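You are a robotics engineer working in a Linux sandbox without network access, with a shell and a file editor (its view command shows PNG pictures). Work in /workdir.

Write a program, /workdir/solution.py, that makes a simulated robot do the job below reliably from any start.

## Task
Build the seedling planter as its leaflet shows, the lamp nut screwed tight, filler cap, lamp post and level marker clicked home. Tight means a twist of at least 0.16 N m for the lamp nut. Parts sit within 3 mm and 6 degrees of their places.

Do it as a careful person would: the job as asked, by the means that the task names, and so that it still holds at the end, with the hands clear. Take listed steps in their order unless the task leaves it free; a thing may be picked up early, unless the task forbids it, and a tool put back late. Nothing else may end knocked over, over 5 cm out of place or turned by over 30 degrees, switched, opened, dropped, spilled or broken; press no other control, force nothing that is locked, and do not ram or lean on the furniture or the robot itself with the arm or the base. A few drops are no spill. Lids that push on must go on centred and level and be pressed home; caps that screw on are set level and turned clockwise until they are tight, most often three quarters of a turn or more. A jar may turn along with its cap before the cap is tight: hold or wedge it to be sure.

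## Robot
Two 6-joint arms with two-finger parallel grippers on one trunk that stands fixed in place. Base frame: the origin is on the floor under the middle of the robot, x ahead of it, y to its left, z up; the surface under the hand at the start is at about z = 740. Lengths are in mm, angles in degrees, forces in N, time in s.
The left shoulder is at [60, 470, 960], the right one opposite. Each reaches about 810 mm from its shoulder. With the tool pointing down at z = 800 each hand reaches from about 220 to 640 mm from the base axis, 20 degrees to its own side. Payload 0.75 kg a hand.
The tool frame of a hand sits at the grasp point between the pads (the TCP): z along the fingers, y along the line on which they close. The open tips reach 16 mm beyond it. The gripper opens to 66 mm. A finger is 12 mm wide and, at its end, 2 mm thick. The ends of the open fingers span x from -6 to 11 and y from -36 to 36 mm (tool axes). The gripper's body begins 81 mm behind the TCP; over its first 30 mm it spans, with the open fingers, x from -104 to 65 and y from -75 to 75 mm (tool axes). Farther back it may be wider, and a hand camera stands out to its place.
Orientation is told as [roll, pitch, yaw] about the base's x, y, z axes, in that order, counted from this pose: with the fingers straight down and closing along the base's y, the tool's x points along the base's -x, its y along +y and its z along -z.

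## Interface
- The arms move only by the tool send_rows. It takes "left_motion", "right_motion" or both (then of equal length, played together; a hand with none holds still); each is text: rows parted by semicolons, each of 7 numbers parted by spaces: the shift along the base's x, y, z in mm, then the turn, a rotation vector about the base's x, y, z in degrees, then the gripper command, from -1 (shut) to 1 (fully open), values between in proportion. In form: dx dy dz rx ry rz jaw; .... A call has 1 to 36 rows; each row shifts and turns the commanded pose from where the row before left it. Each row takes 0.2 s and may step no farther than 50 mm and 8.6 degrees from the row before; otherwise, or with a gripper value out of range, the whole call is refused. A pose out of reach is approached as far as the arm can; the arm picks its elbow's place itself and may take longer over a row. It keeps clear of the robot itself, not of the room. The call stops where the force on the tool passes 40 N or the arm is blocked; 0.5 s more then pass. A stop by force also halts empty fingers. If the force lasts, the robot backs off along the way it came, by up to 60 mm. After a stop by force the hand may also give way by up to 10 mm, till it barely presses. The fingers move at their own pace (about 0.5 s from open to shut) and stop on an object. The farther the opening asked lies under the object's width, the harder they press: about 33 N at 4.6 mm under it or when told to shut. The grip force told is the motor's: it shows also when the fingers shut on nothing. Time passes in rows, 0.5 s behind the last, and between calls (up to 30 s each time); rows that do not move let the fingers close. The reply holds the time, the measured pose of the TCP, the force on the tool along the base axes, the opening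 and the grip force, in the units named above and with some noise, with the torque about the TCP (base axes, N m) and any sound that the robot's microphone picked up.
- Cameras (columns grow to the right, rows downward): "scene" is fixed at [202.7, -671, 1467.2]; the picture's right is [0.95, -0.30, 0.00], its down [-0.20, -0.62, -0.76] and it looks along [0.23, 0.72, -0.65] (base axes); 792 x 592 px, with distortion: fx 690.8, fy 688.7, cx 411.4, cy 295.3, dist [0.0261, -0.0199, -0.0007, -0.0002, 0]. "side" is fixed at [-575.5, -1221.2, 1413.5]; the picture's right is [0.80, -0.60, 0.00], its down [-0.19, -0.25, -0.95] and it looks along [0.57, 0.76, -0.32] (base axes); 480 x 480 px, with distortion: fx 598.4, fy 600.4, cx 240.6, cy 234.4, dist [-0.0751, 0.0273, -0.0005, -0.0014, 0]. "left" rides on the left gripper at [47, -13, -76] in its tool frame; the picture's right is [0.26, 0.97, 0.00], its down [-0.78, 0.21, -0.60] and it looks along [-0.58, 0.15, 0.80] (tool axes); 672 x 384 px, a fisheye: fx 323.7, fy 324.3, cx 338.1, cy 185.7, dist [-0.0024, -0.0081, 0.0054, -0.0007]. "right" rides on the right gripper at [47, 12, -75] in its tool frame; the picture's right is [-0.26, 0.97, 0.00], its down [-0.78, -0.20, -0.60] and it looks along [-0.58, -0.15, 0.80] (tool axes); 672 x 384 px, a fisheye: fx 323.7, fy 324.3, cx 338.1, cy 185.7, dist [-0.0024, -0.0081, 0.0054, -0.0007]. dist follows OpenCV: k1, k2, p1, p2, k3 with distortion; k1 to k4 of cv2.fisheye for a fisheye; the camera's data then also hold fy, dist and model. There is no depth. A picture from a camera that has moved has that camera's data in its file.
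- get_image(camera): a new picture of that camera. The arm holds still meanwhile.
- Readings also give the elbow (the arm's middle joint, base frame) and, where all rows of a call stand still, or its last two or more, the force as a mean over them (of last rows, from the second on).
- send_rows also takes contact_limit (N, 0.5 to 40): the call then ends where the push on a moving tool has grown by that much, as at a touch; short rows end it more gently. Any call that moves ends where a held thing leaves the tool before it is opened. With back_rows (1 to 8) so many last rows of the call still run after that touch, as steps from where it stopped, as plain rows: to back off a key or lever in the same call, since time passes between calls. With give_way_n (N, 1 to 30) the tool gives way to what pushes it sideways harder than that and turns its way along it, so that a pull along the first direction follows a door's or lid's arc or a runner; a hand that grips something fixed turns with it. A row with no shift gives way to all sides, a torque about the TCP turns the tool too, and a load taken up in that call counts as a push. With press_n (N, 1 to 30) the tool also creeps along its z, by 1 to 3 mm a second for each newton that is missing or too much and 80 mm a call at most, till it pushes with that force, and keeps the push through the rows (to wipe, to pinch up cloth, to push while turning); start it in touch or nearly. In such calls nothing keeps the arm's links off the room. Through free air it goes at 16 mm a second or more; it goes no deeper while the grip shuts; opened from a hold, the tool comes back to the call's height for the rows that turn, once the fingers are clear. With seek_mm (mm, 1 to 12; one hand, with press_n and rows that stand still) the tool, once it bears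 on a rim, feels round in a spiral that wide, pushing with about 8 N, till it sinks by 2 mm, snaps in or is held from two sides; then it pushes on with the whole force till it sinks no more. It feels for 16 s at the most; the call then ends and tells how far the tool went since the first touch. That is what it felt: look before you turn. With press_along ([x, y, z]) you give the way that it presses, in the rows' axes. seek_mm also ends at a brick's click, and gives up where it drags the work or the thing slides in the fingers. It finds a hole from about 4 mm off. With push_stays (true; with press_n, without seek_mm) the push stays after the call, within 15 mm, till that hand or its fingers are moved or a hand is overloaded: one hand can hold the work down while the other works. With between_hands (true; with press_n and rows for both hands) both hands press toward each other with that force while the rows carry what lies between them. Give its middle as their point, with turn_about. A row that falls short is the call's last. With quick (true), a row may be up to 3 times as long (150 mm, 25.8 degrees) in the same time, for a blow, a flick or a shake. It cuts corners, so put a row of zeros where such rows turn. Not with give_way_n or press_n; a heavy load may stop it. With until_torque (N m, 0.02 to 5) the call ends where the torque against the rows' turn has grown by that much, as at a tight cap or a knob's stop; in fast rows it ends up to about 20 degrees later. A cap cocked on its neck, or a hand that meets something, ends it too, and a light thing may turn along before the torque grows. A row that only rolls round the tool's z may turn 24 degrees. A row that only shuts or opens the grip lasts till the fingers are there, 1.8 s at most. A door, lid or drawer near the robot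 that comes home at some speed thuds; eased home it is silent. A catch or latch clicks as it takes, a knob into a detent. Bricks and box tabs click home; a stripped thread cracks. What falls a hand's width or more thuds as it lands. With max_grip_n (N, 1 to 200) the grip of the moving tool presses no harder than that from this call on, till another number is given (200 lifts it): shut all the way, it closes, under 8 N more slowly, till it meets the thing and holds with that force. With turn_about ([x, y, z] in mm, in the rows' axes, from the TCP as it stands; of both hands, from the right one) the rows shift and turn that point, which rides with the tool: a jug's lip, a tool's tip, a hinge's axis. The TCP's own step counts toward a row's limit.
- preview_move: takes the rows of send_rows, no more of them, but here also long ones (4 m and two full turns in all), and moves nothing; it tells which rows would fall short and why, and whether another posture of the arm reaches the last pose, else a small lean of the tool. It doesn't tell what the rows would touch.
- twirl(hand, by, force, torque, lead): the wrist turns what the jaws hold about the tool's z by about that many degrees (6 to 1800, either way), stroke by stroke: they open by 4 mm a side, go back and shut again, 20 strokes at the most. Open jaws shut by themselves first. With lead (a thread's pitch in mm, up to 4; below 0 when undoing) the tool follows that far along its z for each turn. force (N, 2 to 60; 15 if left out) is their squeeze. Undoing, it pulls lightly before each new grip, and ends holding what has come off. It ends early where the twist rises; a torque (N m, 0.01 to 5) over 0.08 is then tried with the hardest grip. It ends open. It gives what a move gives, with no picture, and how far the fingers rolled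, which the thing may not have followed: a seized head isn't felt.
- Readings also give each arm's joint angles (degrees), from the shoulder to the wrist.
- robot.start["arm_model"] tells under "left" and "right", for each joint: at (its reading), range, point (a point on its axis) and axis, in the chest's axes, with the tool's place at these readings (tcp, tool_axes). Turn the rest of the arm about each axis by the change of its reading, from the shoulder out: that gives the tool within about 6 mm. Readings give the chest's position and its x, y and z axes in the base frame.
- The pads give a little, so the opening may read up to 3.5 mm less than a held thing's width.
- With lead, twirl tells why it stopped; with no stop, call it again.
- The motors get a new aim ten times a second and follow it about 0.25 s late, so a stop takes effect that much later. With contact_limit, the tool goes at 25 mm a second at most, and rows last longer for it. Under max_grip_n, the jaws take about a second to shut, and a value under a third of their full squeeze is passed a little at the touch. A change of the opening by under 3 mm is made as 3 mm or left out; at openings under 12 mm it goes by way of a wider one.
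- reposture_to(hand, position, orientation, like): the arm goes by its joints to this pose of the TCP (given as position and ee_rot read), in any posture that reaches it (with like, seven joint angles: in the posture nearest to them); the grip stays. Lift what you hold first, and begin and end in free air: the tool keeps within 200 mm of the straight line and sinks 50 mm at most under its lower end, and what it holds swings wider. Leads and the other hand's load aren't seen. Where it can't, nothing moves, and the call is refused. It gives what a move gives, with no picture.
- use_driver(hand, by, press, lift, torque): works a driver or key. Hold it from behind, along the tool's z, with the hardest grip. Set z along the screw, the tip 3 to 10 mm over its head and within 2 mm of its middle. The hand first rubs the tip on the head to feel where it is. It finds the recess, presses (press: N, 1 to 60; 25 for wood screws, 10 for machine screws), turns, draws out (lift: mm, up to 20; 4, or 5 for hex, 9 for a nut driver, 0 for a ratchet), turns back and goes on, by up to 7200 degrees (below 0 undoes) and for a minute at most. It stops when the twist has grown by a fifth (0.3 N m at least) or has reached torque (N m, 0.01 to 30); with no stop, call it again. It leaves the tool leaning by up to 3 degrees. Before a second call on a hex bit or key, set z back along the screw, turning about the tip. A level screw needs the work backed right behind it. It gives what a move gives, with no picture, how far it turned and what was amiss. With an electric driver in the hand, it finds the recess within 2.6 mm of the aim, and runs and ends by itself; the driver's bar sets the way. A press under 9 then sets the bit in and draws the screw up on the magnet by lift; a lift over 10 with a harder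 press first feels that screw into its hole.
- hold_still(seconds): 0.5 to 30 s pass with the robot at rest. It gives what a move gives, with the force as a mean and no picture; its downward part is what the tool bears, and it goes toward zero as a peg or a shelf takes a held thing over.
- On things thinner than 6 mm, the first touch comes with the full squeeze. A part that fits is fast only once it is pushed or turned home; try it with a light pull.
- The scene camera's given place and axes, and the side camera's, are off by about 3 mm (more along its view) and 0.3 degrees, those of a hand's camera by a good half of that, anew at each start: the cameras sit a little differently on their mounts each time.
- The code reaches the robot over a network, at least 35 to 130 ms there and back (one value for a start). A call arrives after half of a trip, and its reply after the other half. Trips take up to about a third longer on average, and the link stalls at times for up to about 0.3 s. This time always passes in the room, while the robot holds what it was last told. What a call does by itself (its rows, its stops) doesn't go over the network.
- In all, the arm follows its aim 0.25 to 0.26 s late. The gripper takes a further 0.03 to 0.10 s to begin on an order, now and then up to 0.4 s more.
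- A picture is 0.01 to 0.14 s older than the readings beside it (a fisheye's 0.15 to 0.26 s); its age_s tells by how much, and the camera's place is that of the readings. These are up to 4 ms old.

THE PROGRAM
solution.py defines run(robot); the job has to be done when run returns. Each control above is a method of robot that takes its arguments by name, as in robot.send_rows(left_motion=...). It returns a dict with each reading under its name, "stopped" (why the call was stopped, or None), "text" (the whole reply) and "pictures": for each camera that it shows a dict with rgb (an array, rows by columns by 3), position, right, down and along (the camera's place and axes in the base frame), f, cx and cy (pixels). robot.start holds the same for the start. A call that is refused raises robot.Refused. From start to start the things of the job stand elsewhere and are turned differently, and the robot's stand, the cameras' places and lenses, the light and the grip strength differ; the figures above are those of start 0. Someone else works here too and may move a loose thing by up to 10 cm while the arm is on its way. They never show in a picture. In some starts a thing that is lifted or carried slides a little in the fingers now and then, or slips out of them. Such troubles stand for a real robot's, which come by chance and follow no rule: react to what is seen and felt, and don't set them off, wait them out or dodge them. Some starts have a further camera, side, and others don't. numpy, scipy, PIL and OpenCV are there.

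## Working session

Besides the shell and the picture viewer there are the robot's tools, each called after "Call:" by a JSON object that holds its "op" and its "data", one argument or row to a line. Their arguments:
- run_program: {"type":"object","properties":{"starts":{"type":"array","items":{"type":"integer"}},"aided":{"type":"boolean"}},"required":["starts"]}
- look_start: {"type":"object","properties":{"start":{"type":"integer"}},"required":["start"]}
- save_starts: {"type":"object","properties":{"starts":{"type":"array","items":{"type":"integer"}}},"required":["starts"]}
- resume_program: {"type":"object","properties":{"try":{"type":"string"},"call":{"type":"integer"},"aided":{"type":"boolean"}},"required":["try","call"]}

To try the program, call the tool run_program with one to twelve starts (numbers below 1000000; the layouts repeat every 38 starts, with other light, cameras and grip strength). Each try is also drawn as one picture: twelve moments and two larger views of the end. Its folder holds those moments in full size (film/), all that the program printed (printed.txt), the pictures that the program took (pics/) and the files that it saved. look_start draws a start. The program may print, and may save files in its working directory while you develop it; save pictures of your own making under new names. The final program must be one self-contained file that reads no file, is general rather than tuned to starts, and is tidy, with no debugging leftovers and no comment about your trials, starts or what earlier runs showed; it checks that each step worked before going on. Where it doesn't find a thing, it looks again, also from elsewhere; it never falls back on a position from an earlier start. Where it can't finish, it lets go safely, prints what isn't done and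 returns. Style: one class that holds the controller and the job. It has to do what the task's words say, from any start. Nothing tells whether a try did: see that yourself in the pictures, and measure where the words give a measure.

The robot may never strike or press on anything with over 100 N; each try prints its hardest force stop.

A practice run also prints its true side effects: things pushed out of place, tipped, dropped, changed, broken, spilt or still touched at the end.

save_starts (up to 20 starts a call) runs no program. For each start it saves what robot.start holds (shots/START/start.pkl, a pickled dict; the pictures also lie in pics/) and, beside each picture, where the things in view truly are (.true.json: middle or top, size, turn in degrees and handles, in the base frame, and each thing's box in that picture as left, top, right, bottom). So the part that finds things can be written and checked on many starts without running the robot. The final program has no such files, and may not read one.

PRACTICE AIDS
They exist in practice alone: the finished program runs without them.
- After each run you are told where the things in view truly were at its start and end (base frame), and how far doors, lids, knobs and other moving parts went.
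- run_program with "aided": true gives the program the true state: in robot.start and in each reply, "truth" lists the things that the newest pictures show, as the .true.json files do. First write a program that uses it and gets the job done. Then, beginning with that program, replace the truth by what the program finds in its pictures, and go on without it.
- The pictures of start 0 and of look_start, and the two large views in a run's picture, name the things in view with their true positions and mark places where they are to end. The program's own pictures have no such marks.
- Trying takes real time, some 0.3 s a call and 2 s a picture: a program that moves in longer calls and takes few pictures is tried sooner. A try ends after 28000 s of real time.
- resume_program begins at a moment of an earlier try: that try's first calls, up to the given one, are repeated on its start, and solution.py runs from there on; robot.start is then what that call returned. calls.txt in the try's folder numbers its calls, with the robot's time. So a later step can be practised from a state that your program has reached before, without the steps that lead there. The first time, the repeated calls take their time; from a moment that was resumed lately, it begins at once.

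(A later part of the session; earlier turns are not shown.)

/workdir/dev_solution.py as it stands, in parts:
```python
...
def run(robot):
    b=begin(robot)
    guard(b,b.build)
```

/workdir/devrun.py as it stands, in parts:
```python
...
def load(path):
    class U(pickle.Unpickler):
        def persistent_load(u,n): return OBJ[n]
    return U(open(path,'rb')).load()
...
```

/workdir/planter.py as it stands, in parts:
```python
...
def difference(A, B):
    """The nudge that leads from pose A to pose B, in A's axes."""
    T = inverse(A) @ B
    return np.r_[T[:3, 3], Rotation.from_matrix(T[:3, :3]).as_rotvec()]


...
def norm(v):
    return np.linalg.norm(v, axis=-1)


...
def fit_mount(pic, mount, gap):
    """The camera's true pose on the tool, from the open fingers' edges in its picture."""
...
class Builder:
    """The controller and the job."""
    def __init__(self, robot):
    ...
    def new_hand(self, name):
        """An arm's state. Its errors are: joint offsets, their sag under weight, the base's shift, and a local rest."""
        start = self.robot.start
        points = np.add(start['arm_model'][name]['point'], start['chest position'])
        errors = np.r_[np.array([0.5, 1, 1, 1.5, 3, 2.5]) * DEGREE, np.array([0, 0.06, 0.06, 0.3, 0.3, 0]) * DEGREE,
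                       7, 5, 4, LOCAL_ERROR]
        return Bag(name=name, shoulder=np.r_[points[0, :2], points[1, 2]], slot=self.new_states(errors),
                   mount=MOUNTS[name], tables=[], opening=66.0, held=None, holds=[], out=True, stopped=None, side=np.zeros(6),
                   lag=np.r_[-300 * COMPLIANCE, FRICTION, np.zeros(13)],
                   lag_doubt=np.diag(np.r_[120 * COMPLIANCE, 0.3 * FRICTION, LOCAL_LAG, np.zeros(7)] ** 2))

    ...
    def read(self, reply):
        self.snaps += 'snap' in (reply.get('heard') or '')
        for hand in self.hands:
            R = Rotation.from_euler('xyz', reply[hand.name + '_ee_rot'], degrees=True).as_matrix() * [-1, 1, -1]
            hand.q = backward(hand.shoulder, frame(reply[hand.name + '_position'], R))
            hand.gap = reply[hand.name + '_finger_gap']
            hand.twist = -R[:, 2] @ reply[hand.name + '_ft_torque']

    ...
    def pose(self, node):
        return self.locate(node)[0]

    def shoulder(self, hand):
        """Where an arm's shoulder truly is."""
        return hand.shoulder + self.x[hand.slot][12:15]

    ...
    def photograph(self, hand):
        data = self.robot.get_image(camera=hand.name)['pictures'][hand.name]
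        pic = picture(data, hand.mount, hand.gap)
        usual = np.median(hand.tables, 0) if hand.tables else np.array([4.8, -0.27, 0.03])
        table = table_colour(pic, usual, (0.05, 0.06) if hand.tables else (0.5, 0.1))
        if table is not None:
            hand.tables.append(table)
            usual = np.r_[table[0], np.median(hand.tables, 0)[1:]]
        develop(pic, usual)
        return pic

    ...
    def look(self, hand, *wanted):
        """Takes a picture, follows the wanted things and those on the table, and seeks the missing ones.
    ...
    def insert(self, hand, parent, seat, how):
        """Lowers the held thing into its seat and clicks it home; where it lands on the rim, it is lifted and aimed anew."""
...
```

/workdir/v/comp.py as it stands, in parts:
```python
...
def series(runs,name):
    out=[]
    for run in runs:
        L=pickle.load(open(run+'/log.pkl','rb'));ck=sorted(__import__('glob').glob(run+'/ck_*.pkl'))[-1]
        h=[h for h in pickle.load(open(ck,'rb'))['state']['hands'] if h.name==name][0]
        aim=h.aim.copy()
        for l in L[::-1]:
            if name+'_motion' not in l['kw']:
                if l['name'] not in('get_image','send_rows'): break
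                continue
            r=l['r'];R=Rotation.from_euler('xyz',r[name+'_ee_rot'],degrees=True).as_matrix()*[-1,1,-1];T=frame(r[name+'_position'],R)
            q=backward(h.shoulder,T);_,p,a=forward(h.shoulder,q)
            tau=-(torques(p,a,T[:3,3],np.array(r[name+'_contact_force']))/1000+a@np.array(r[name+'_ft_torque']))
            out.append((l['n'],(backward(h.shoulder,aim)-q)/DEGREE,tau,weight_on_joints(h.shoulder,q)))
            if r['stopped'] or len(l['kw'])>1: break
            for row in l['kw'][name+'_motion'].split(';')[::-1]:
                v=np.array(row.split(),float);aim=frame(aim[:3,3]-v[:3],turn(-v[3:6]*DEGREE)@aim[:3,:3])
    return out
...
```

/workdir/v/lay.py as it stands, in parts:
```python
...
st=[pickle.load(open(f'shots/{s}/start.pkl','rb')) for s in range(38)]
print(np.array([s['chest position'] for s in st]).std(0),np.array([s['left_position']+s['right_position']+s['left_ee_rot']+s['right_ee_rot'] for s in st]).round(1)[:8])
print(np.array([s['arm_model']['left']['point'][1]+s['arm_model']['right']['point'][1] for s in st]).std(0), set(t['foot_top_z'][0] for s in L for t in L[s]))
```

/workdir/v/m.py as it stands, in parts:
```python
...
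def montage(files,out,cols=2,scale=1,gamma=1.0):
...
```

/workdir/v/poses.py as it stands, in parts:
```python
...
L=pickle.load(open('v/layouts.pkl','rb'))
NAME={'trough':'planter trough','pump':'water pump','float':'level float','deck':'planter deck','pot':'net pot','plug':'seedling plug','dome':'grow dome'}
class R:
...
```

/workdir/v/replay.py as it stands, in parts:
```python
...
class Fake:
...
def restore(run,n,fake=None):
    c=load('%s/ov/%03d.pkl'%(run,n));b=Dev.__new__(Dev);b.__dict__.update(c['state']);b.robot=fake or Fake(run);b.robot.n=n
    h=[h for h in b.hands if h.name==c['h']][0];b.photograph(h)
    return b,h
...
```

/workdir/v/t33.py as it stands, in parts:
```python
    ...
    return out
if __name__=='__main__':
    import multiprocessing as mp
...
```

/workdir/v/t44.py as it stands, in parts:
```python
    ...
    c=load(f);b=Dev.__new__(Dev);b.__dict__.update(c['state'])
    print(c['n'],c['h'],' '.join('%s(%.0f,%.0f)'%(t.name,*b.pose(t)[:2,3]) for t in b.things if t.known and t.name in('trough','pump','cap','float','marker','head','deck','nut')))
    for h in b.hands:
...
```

View /workdir/v/a.png

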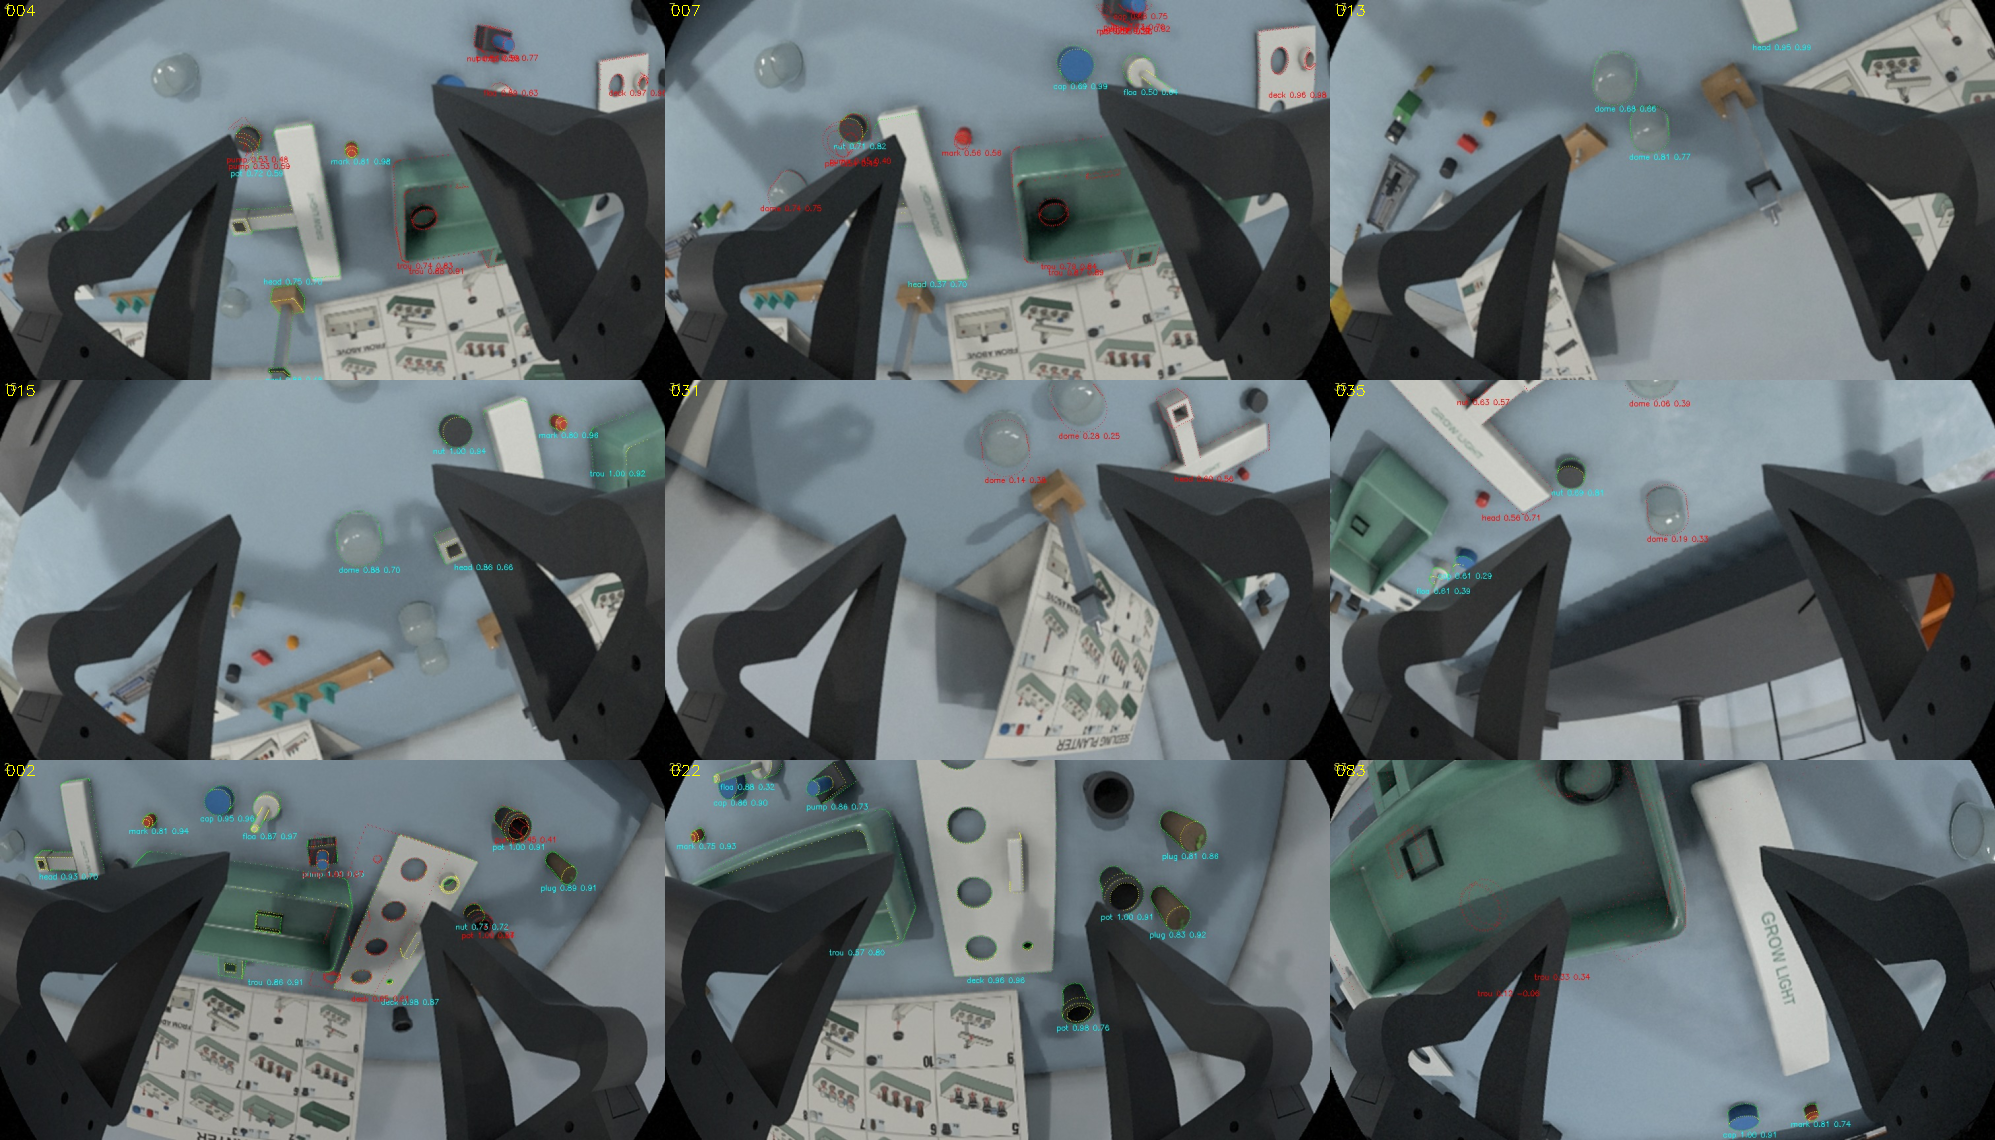

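```bash
cd /workdir && nproc; free -g | head -2; cat > v/resurvey.py <<'EOF'
"""replay the looks of the survey (and find_all) offline: python v/resurvey.py runs..."""
import sys;sys.path.insert(0,'/workdir')
from v.replay import *
from multiprocessing import Pool
NAMES={'planter trough':'trough','water pump':'pump','level float':'float','planter deck':'deck','net pot':'pot','seedling plug':'plug','grow dome':'dome'}
class Quiet(Builder):
    def absorb(s,h,t,f):
        super().absorb(h,t,f);s.abs.append((t.name,f.score,f.share))
def one(run):
    F=Fake(run);c=load(run+'/ck_000.pkl');b=Quiet.__new__(Quiet)
    old=c['state'];start={'arm_model':{h.name:{'point':[[*h.shoulder[:2],0],[0,0,h.shoulder[2]]]} for h in old['hands']},'chest position':[0,0,0]}
    first=next(l['r'] for l in F.log.values() if 'left_position' in l['r'])
    F.start={**first,**start};b.__init__(F)
    for h,o in zip(b.hands,old['hands']): h.q=h.looked=o.q;h.gap=o.gap
    end=int(os.environ.get('END',0)) or min(int(os.path.basename(f)[3:-4]) for f in glob.glob(run+'/ck_*.pkl') if 'ck_000' not in f)
    truth={};log=[];t0=time.process_time();mounted=set();b.abs=[]
    for n in sorted(F.log):
        if n>end: break
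        l=F.log[n];F.n=n
        for t in l['r'].get('truth') or []:
            if t['name'] in NAMES: truth[NAMES[t['name']],tuple(t['centre'][:2])]=t['centre']
        if l['name']!='get_image': b.read(l['r']);continue
        h=[h for h in b.hands if h.name==l['kw']['camera']][0]
        if h.name not in mounted: mounted.add(h.name);h.mount=fit_mount(b.photograph(h),h.mount,h.gap);continue
        was=[(t.known,b.pose(t)[:2,3] if t.base is not None else None) for t in b.things];b.abs=[];b.look(h)
        for t,(k,p) in zip(b.things,was):
            if k and (not t.known or norm(b.pose(t)[:2,3]-p)>42): log.append('%d:-%s(%.0f,%.0f)'%(n,t.name,*p))
        if os.environ.get('V'): print(n,h.name,' '.join('%s%.2f/%.1f'%a for a in b.abs),'|',' '.join('+%s(%.0f,%.0f)'%(t.name,*b.pose(t)[:2,3]) for t,(k,p) in zip(b.things,was) if t.known and not k),(b.x[h.slot][:6]/DEGREE).round(1),b.x[h.slot][12:15].round(0))
    errs=[];bad=[]
    for t in b.things:
        if t.known and t.name in('pump','float','pot','plug','dome'):
            e=min([b.pose(t)[:2,3]-np.array(c[:2]) for (nm,_),c in truth.items() if nm==t.name] or [np.zeros(2)],key=norm);errs.append(e)
            if norm(e)>28: bad.append('%s(%.0f,%.0f)'%(t.name,*b.pose(t)[:2,3]))
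    nut=b.the('nut')
    if nut.known and not(380<b.pose(nut)[0,3]<600 and -330<b.pose(nut)[1,3]<-100): bad.append('nut(%.0f,%.0f)'%tuple(b.pose(nut)[:2,3]))
    errs=np.array(errs).reshape(-1,2)
    return '%s cpu %.0f err %s sd %s missing %s BAD %s %s'%(run[5:],time.process_time()-t0,errs.mean(0).round(0),errs.std(0).round(0),[t.name for t in b.things if not t.known],bad,' '.join(log))
if __name__=='__main__':
    with Pool(int(os.environ.get('J',os.cpu_count()))) as p:
        for r in p.imap(one,sys.argv[1:]): print(r.replace("BAD []","").replace("missing []","").replace("'",""),flush=True)
EOF
V=1 OMP_NUM_THREADS=1 python v/resurvey.py runs/037_start63
```

```text
2
               total        used        free      shared  buff/cache   available
Mem:               3           0           3           0           0           3
037_start63 cpu 10 err [ 5. 12.] sd [9. 3.] missing [dome]  4:-cap(430,12) 7:-pot(430,-231) 11:-dome(465,-367)
2 left deck1.45/1.0 pot1.38/1.0 pot1.38/0.7 plug1.23/0.9 plug1.16/1.0 float1.20/1.0 cap1.38/1.0 marker1.28/1.0 | +deck(556,311) +pot(448,422) +pot(648,429) +plug(455,482) +plug(317,480) +float(448,75) +cap(430,12) +marker(479,-116) [-0.2 -0.2 -0.1  4.8 -1.3  0.7] [-4. -2. -0.]
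4 right marker1.30/1.0 head1.10/0.9 post1.12/0.8 pot1.01/0.6 | +head(543,-288) +post(727,-284) +pot(430,-231) [-0.2  0.6  0.2  1.7 -0.7 -0.8] [ 5. -1. -1.]
7 right head0.71/0.5 float0.82/0.6 cap1.18/1.0 nut1.12/1.0 | +cap(424,11) +nut(419,-225) [-0.1  0.5 -0.   2.4 -0.2  1. ] [ 8.  1. -0.]
9 right deck1.24/0.4 post0.66/0.3 nut1.16/1.0 marker0.93/1.0 trough1.39/0.6 dome0.93/1.0 | +trough(571,65) +dome(465,-367) [-0.2  0.2  0.3  3.3 -0.   0.4] [11.  0.  4.]
11 right head1.47/0.9 post0.89/1.0 dome1.07/1.0 dome1.04/1.0 dome0.85/0.8 | +dome(694,-390) +dome(464,-367) [-0.1  1.3 -1.2  3.4  0.5  0.9] [ 9. -3.  5.]
13 right head1.45/0.1 dome1.01/1.0 dome1.20/1.0 |  [-0.3  1.5 -1.4  3.5  0.6  0.6] [ 9. -4.  5.]
15 right trough1.46/0.1 head1.19/0.4 marker1.28/1.0 dome1.23/1.0 nut1.47/1.0 |  [-0.3  1.4 -0.9  3.7  0.6  0.5] [11. -3.  4.]
18 left trough1.23/0.6 deck1.35/1.0 float1.46/1.0 cap1.42/1.0 pot1.33/0.4 pot1.43/0.4 pump1.26/1.0 pot1.38/1.0 plug1.32/0.8 | +pump(371,70) +pot(565,410) +plug(532,501) [-0.4 -0.1 -0.2  5.  -1.5  2.1] [-7.  0. -0.]
20 left trough1.44/0.7 deck1.35/0.6 head1.34/0.7 float1.48/0.5 pot1.40/1.0 pot1.35/1.0 plug1.35/0.7 plug1.12/1.0 pot1.34/0.9 | +pot(342,340) [-0.4  0.1 -0.3  5.  -1.7  2. ] [-7.  0.  0.]
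22 left trough1.07/0.4 deck1.44/0.9 pot1.46/1.0 pot1.46/1.0 pot1.25/1.0 plug1.12/1.0 plug1.16/0.8 plug1.21/1.0 | +plug(618,490) [-0.2  0.5 -0.7  5.1 -1.5  2.4] [-9.  0.  0.]
24 left deck1.45/0.2 pot1.33/0.3 pot1.47/1.0 pot1.46/1.0 plug1.26/1.0 plug1.22/0.4 plug1.15/1.0 plug1.24/1.0 |  [-0.1  0.5 -0.5  5.  -1.7  2.4] [-9.  0.  1.]
26 left trough1.06/0.1 deck1.26/0.5 pot1.39/0.9 plug1.39/1.0 plug1.18/1.0 plug0.95/0.8 |  [-0.1  0.6 -0.5  5.1 -1.7  2.4] [-10.   0.   1.]
```

```bash
cd /workdir && cat > v/t46.py <<'EOF'
import sys;sys.path.insert(0,'/workdir')
from v.replay import *
import v.m as M
for run in sorted(glob.glob('runs/037*')):
    c=load(run+'/ov/004.pkl')['state'];print(run[5:],[((difference(MOUNTS[h.name],h.mount)/D6).round(1),np.round(h.tables[-1],2)) for h in c['hands']])
run='runs/037_start63';F=Fake(run);out=[]
pal=np.array([(200,150,100),(255,255,255),(0,0,0),(30,70,120),(255,0,0),(0,0,255),(0,200,0),(0,255,255),(80,160,220)],float)
for n in (4,7,35):
    b,h=restore(run,n,F);pic=b.pic;print(n,np.round(h.tables,2)[-1])
    out+=[(pic.rgb[:,:,::-1]*1.3).clip(0,255).astype(np.uint8),np.einsum('chw,ck->hwk',pic.chance[:9],pal).astype(np.uint8)]
M.montage(out,'v/a.png',2)
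EOF
python v/t46.py
```

```text
037_start39 [(array([ 1.9, -0.6, -3.5,  0. ,  0.1, -0.1]), array([ 5.08, -0.28,  0.03], dtype=float32)), (array([ 0.3,  0.8, -3.3, -0. ,  0. ,  0. ]), array([ 4.91, -0.38,  0.02], dtype=float32))]
037_start42 [(array([-2.5, -0.8, -0.3, -0.1,  0. ,  0.1]), array([ 4.53, -0.24,  0.03], dtype=float32)), (array([-0.5, -1.3, -3.4,  0. ,  0. ,  0.1]), array([ 5.1 , -0.27,  0.04], dtype=float32))]
037_start45 [(array([ 1. , -0.7, -4.7, -0. ,  0. ,  0.1]), array([ 4.94, -0.31,  0.04], dtype=float32)), (array([ 1. ,  0.5,  0.3, -0.1,  0. ,  0.1]), array([ 4.75, -0.27,  0.04], dtype=float32))]
037_start48 [(array([ 1.1,  0.5, -1.7, -0. ,  0.1,  0.1]), array([ 4.91, -0.03,  0.  ], dtype=float32)), (array([ 1.5,  1. ,  1.5,  0.1, -0. ,  0.1]), array([ 4.8 , -0.3 ,  0.04], dtype=float32))]
037_start51 [(array([-2. ,  0.9, -1.5, -0.1, -0.1,  0.2]), array([ 4.95, -0.32,  0.02], dtype=float32)), (array([ 0.8, -1.4,  0.5,  0. , -0.1, -0. ]), array([ 4.76, -0.35,  0.04], dtype=float32))]
037_start59 [(array([ 2.2, -1.1,  0.6, -0. ,  0.1, -0.1]), array([ 4.64, -0.26,  0.03], dtype=float32)), (array([ 1.1, -0.3, -2.2,  0. ,  0.1,  0.1]), array([ 4.87, -0.25,  0.03], dtype=float32))]
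037_start60 [(array([ 0.5,  0. ,  3. , -0. ,  0. ,  0. ]), array([ 4.79, -0.36,  0.04], dtype=float32)), (array([ 1.1,  1.1,  1.3, -0.1,  0.1, -0.1]), array([ 4.83, -0.31,  0.05], dtype=float32))]
037_start63 [(array([-0.1,  1.5, -1.6, -0. ,  0.1,  0.1]), array([ 4.76, -0.31,  0.04], dtype=float32)), (array([ 0.5,  1.1,  1.7,  0. ,  0.1, -0. ]), array([ 4.91, -0.24,  0.04], dtype=float32))]
037_start64 [(array([ 2.4,  1.7, -0.8, -0. ,  0.1, -0. ]), array([ 4.78, -0.27,  0.01], dtype=float32)), (array([ 0.9, -0.8, -1.9, -0. , -0.1,  0. ]), array([ 5.03, -0.37,  0.04], dtype=float32))]
037_start65 [(array([ 1.2, -0.6,  1.6, -0.1,  0.1,  0.1]), array([ 4.9 , -0.32,  0.03], dtype=float32)), (array([ 0.4, -1.6, -2. ,  0.1,  0. , -0.1]), array([ 4.84, -0.26,  0.04], dtype=float32))]
037_start67 [(array([-1.5, -0.5,  0.8,  0.1,  0.1, -0. ]), array([ 4.94, -0.31,  0.03], dtype=float32)), (array([-0.3, -1.8, -1.6, -0.1,  0. , -0. ]), array([ 4.84, -0.29,  0.02], dtype=float32))]
037_start70 [(array([-1.6,  0.2, -0.3, -0.1,  0.1,  0. ]), array([ 4.76, -0.29,  0.05], dtype=float32)), (array([ 0.4, -0.8, -1.4, -0. ,  0. , -0. ]), array([ 4.94, -0.23,  0.02], dtype=float32))]
4 [ 4.91 -0.24  0.04]
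7 [ 4.85 -0.24  0.04]
35 [ 4.97 -0.21  0.04]
```

View /workdir/v/a.png

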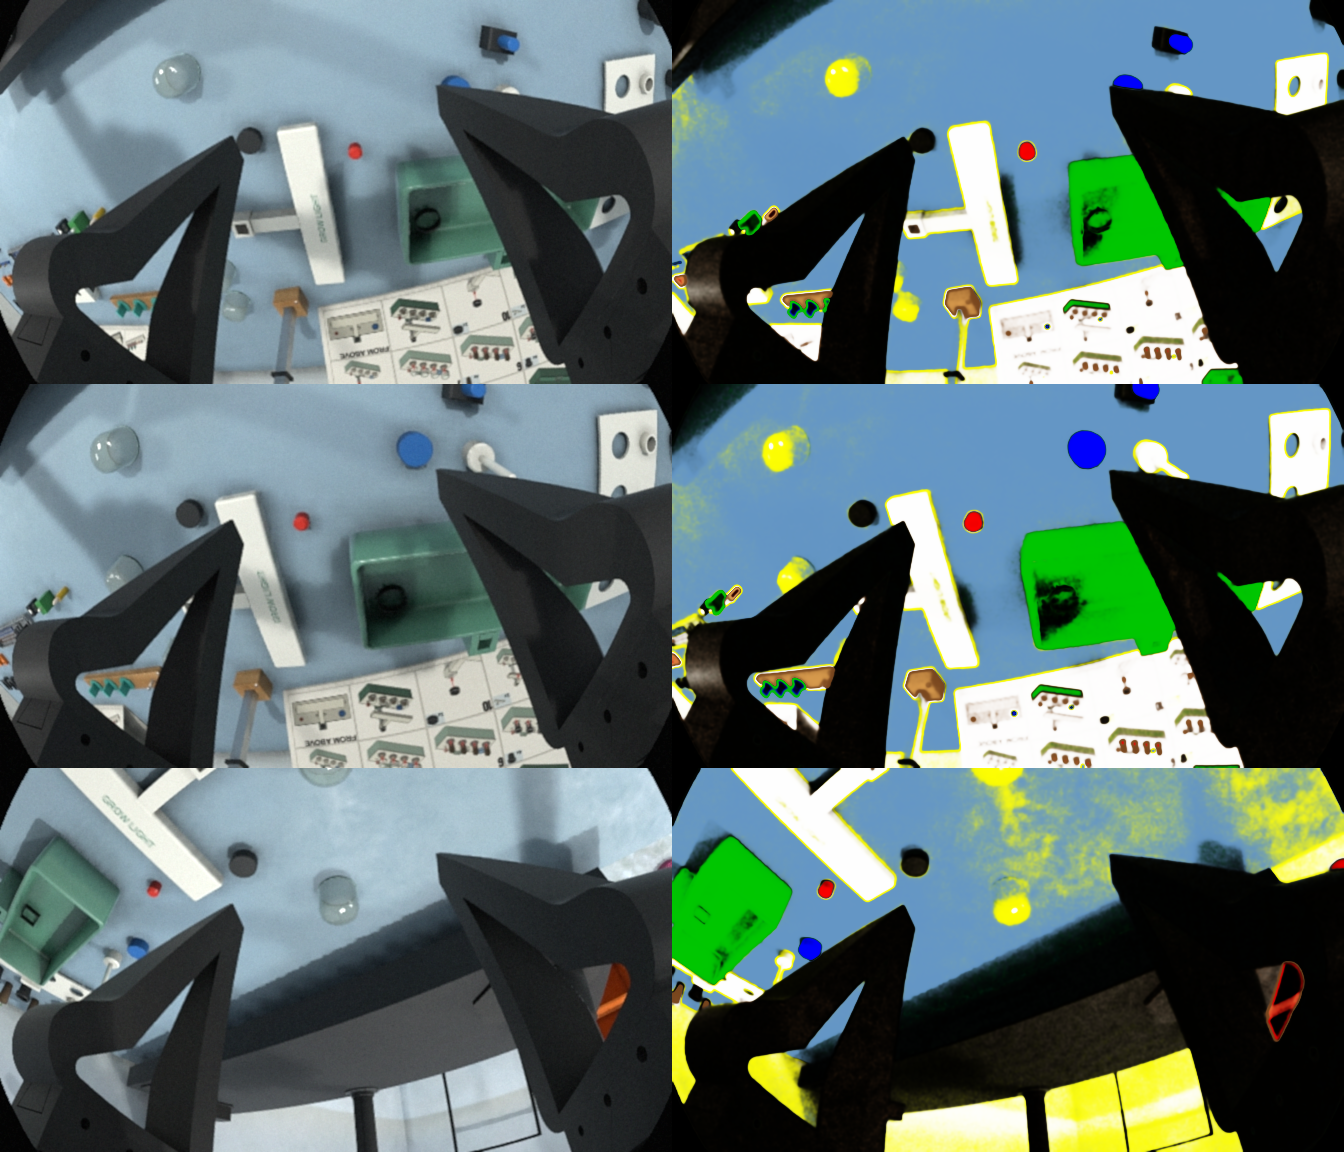

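```bash
cd /workdir && cat > v/t47.py <<'EOF'
import sys;sys.path.insert(0,'/workdir')
import v.resurvey as R
from v.resurvey import *
orig=Builder.absorb
for skip in (['pot'],['head'],['head','pot','post']):
    def absorb(s,h,t,f):
        if s.robot.n==4 and t.name in skip: t.known=False;return
        x=s.x.copy();orig(s,h,t,f);s.abs.append((t.name,f.score,f.share))
        if s.robot.n in(4,7): print('      ',t.name,(s.x[h.slot][:6]/DEGREE).round(1),(np.sqrt(s.P.diagonal())[h.slot][:6]/DEGREE).round(1))
    Quiet.absorb=absorb;os.environ['V']='1';os.environ['END']='15';print(skip);print(one('runs/037_start63'))
EOF
OMP_NUM_THREADS=1 python v/t47.py | grep -v "^2 left"
```

```text
['pot']
       marker [ 0.1 -0.  -0.1  0.7 -0.4 -0.5] [0.5 0.9 0.9 1.  1.6 2.4]
       head [-0.2  0.4  0.2  1.8 -1.2  0.1] [0.4 0.7 0.9 0.4 0.8 1.9]
       post [-0.2  0.6  0.2  1.7 -0.7 -0.8] [0.4 0.7 0.9 0.4 0.7 1.7]
       nut [-0.2  0.5  0.2  1.8 -0.6 -0.8] [0.4 0.7 0.9 0.4 0.7 1.7]
4 right marker1.30/1.0 head1.10/0.9 post1.12/0.8 nut1.39/0.8 | +head(543,-288) +post(726,-284) +nut(429,-231) [-0.2  0.5  0.2  1.8 -0.6 -0.8] [ 5. -1. -1.]
       head [-0.1  0.6  0.   1.8 -0.7  0.2] [0.4 0.7 0.8 0.3 0.7 1. ]
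       float [-0.1  0.5 -0.1  2.3 -0.3  1. ] [0.4 0.7 0.8 0.3 0.7 0.8]
       cap [-0.1  0.4 -0.1  2.4 -0.2  1. ] [0.4 0.7 0.8 0.3 0.7 0.8]
       nut [-0.1  0.4 -0.1  2.4 -0.1  1. ] [0.4 0.7 0.8 0.3 0.7 0.8]
7 right head0.71/0.5 float0.85/0.6 cap1.20/1.0 nut1.12/1.0 | +cap(424,11) [-0.1  0.4 -0.1  2.4 -0.1  1. ] [ 8.  1. -0.]
9 right deck1.24/0.4 post0.76/0.3 nut1.16/1.0 marker0.94/1.0 trough1.38/0.6 dome0.93/1.0 | +trough(571,65) +dome(464,-368) [-0.2  0.2  0.3  3.3  0.1  0.4] [11.  0.  4.]
11 right trough0.74/0.5 nut0.92/0.5 dome0.61/0.7 head1.46/0.9 dome1.08/1.0 dome1.04/1.0 | +dome(609,-373) +dome(688,-386) [-0.2 -0.4  0.2  3.8  0.7  0.7] [13.  0.  2.]
13 right head1.45/0.1 dome0.99/1.0 dome1.20/1.0 |  [-0.3 -0.2  0.1  3.8  0.7  0.5] [13. -0.  2.]
15 right trough1.46/0.1 head1.22/0.4 nut1.47/1.0 dome1.17/1.0 dome0.73/1.0 dome0.68/0.8 marker1.35/1.0 |  [-0.3 -0.   0.2  4.   0.6  0.5] [13. -0.  4.]
037_start63 cpu 7 err [ 4. 12.] sd [8. 2.] missing ['pump', 'pot', 'pot', 'plug', 'plug', 'dome'] BAD [] 4:-cap(430,12)
['head']
       marker [ 0.1 -0.  -0.1  0.7 -0.4 -0.5] [0.5 0.9 0.9 1.  1.6 2.4]
       post [-0.1  0.8  0.3  1.  -0.9 -0.5] [0.5 0.7 0.9 0.8 1.  1.8]
       pump [-0.4 -0.1 -0.4  3.8  1.6 -0.3] [0.4 0.7 0.9 0.4 0.8 1.7]
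       dome [-0.4 -0.1 -0.4  3.8  1.6 -0.4] [0.4 0.7 0.9 0.4 0.7 1.6]
       nut [-0.4 -0.1 -0.4  3.8  1.7 -0.4] [0.4 0.7 0.9 0.4 0.7 1.6]
4 right marker1.30/1.0 post1.01/0.8 pump1.38/1.0 dome0.62/1.0 nut1.39/0.8 | +post(710,-285) +pump(369,67) +dome(318,-283) +nut(421,-234) [-0.4 -0.1 -0.4  3.8  1.7 -0.4] [12. -1.  2.]
       post [-0.6 -0.2 -0.4  4.2  1.4  0.3] [0.4 0.7 0.8 0.3 0.7 1.1]
       pump [-0.7 -0.4 -0.3  4.2  1.4 -0.3] [0.4 0.7 0.8 0.3 0.7 0.8]
       float [-0.7 -0.4 -0.3  4.4  1.6 -0.3] [0.4 0.7 0.8 0.2 0.7 0.7]
       nut [-0.7 -0.5 -0.2  4.4  1.6 -0.6] [0.4 0.7 0.7 0.2 0.6 0.6]
       marker [-0.7 -0.5 -0.2  4.4  1.6 -0.7] [0.4 0.7 0.7 0.2 0.6 0.6]
       dome [-0.7 -0.5 -0.2  4.4  1.7 -0.7] [0.4 0.7 0.7 0.2 0.6 0.6]
       cap [-0.7 -0.5 -0.2  4.4  1.7 -0.7] [0.4 0.7 0.7 0.2 0.6 0.6]
7 right post1.14/0.7 pump1.22/0.5 float1.17/0.6 nut1.29/1.0 marker1.24/1.0 dome0.49/1.0 cap1.44/1.0 | +cap(421,10) [-0.7 -0.5 -0.2  4.4  1.7 -0.7] [16. -1.  2.]
9 right deck1.35/0.4 post0.92/0.3 float1.13/0.1 nut1.34/1.0 marker1.30/1.0 dome0.79/0.3 trough1.40/0.6 head1.14/0.9 dome0.98/1.0 | +trough(570,62) +head(530,-290) +dome(464,-372) [-0.6 -0.6  0.3  4.5  1.2 -0.3] [17. -1.  4.]
11 right trough1.33/0.6 head1.36/0.9 post0.99/1.0 nut1.07/0.6 dome0.69/0.7 dome1.07/1.0 dome1.03/1.0 | +dome(611,-373) +dome(690,-385) [-0.5 -0.  -0.4  4.6  1.4 -0.1] [16. -2.  3.]
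13 right head1.45/0.1 post0.95/1.0 dome0.99/1.0 dome1.11/1.0 |  [-0.5  0.2 -0.4  4.6  1.3 -0.1] [16. -2.  4.]
15 right trough1.43/0.1 head1.43/0.4 post1.01/0.4 nut1.47/1.0 marker1.32/1.0 dome1.18/1.0 dome1.12/1.0 dome1.08/0.8 |  [-0.5  0.7 -0.2  4.7  1.2  0.1] [17. -3.  4.]
037_start63 cpu 7 err [ 5. 12.] sd [7. 3.] missing ['pot', 'pot', 'plug', 'plug'] BAD [] 4:-cap(430,12)
['head', 'pot', 'post']
       marker [ 0.1 -0.  -0.1  0.7 -0.4 -0.5] [0.5 0.9 0.9 1.  1.6 2.4]
       pump [-0.3 -0.2 -0.5  4.2  2.4 -0.1] [0.5 0.7 0.9 0.4 1.  2.1]
       dome [-0.3 -0.2 -0.5  4.2  2.5 -0.1] [0.5 0.7 0.9 0.4 0.9 2. ]
       nut [-0.3 -0.2 -0.5  4.2  2.5 -0.1] [0.4 0.7 0.9 0.4 0.9 1.9]
4 right marker1.30/1.0 pump1.40/1.0 dome0.63/1.0 nut1.38/0.8 | +pump(362,67) +dome(310,-286) +nut(414,-236) [-0.3 -0.2 -0.5  4.2  2.5 -0.1] [11.  1.  2.]
       pump [-0.4 -0.  -0.6  4.2  2.5 -0. ] [0.4 0.7 0.8 0.4 0.8 0.8]
       float [-0.5 -0.1 -0.6  4.6  2.4  0.3] [0.4 0.7 0.8 0.2 0.8 0.7]
       nut [-0.6 -0.2 -0.4  4.6  2.2  0.2] [0.4 0.7 0.8 0.2 0.7 0.7]
       marker [-0.5 -0.2 -0.4  4.6  2.2  0.2] [0.4 0.7 0.8 0.2 0.7 0.6]
       dome [-0.5 -0.2 -0.4  4.6  2.2  0.2] [0.4 0.7 0.8 0.2 0.7 0.6]
       post [-0.5 -0.2 -0.3  4.7  1.9  0.1] [0.4 0.7 0.7 0.2 0.6 0.6]
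       cap [-0.5 -0.2 -0.3  4.7  1.9  0.1] [0.4 0.7 0.7 0.2 0.6 0.6]
7 right pump1.13/0.5 float1.21/0.6 nut1.42/1.0 marker1.19/1.0 dome0.49/1.0 post1.13/0.7 cap1.44/1.0 | +post(697,-285) +cap(416,11) [-0.5 -0.2 -0.3  4.7  1.9  0.1] [14. -1.  2.]
9 right deck1.36/0.4 post0.88/0.3 nut1.36/1.0 marker1.30/1.0 dome0.75/0.3 trough1.40/0.6 head1.15/0.9 dome0.98/1.0 | +trough(566,62) +head(524,-290) +dome(457,-372) [-0.5 -0.2  0.1  4.7  1.4  0.1] [14. -0.  4.]
11 right trough1.34/0.6 head1.35/0.9 post1.02/1.0 nut1.01/0.5 dome0.66/0.8 dome1.04/1.0 dome1.03/1.0 | +dome(606,-373) +dome(684,-384) [-0.5  0.2 -0.2  4.7  1.4  0.1] [13. -1.  3.]
13 right head1.45/0.1 post0.96/1.0 dome0.99/1.0 dome1.08/1.0 |  [-0.6  0.4 -0.3  4.8  1.4 -0. ] [13. -2.  4.]
15 right trough1.42/0.1 head1.43/0.4 post1.11/0.4 nut1.46/1.0 marker1.32/1.0 dome1.17/1.0 dome1.13/1.0 dome1.12/0.8 |  [-0.5  0.6 -0.1  4.8  1.2  0.1] [13. -2.  4.]
037_start63 cpu 8 err [ 1. 12.] sd [7. 2.] missing ['pot', 'pot', 'plug', 'plug'] BAD [] 4:-cap(430,12)
```

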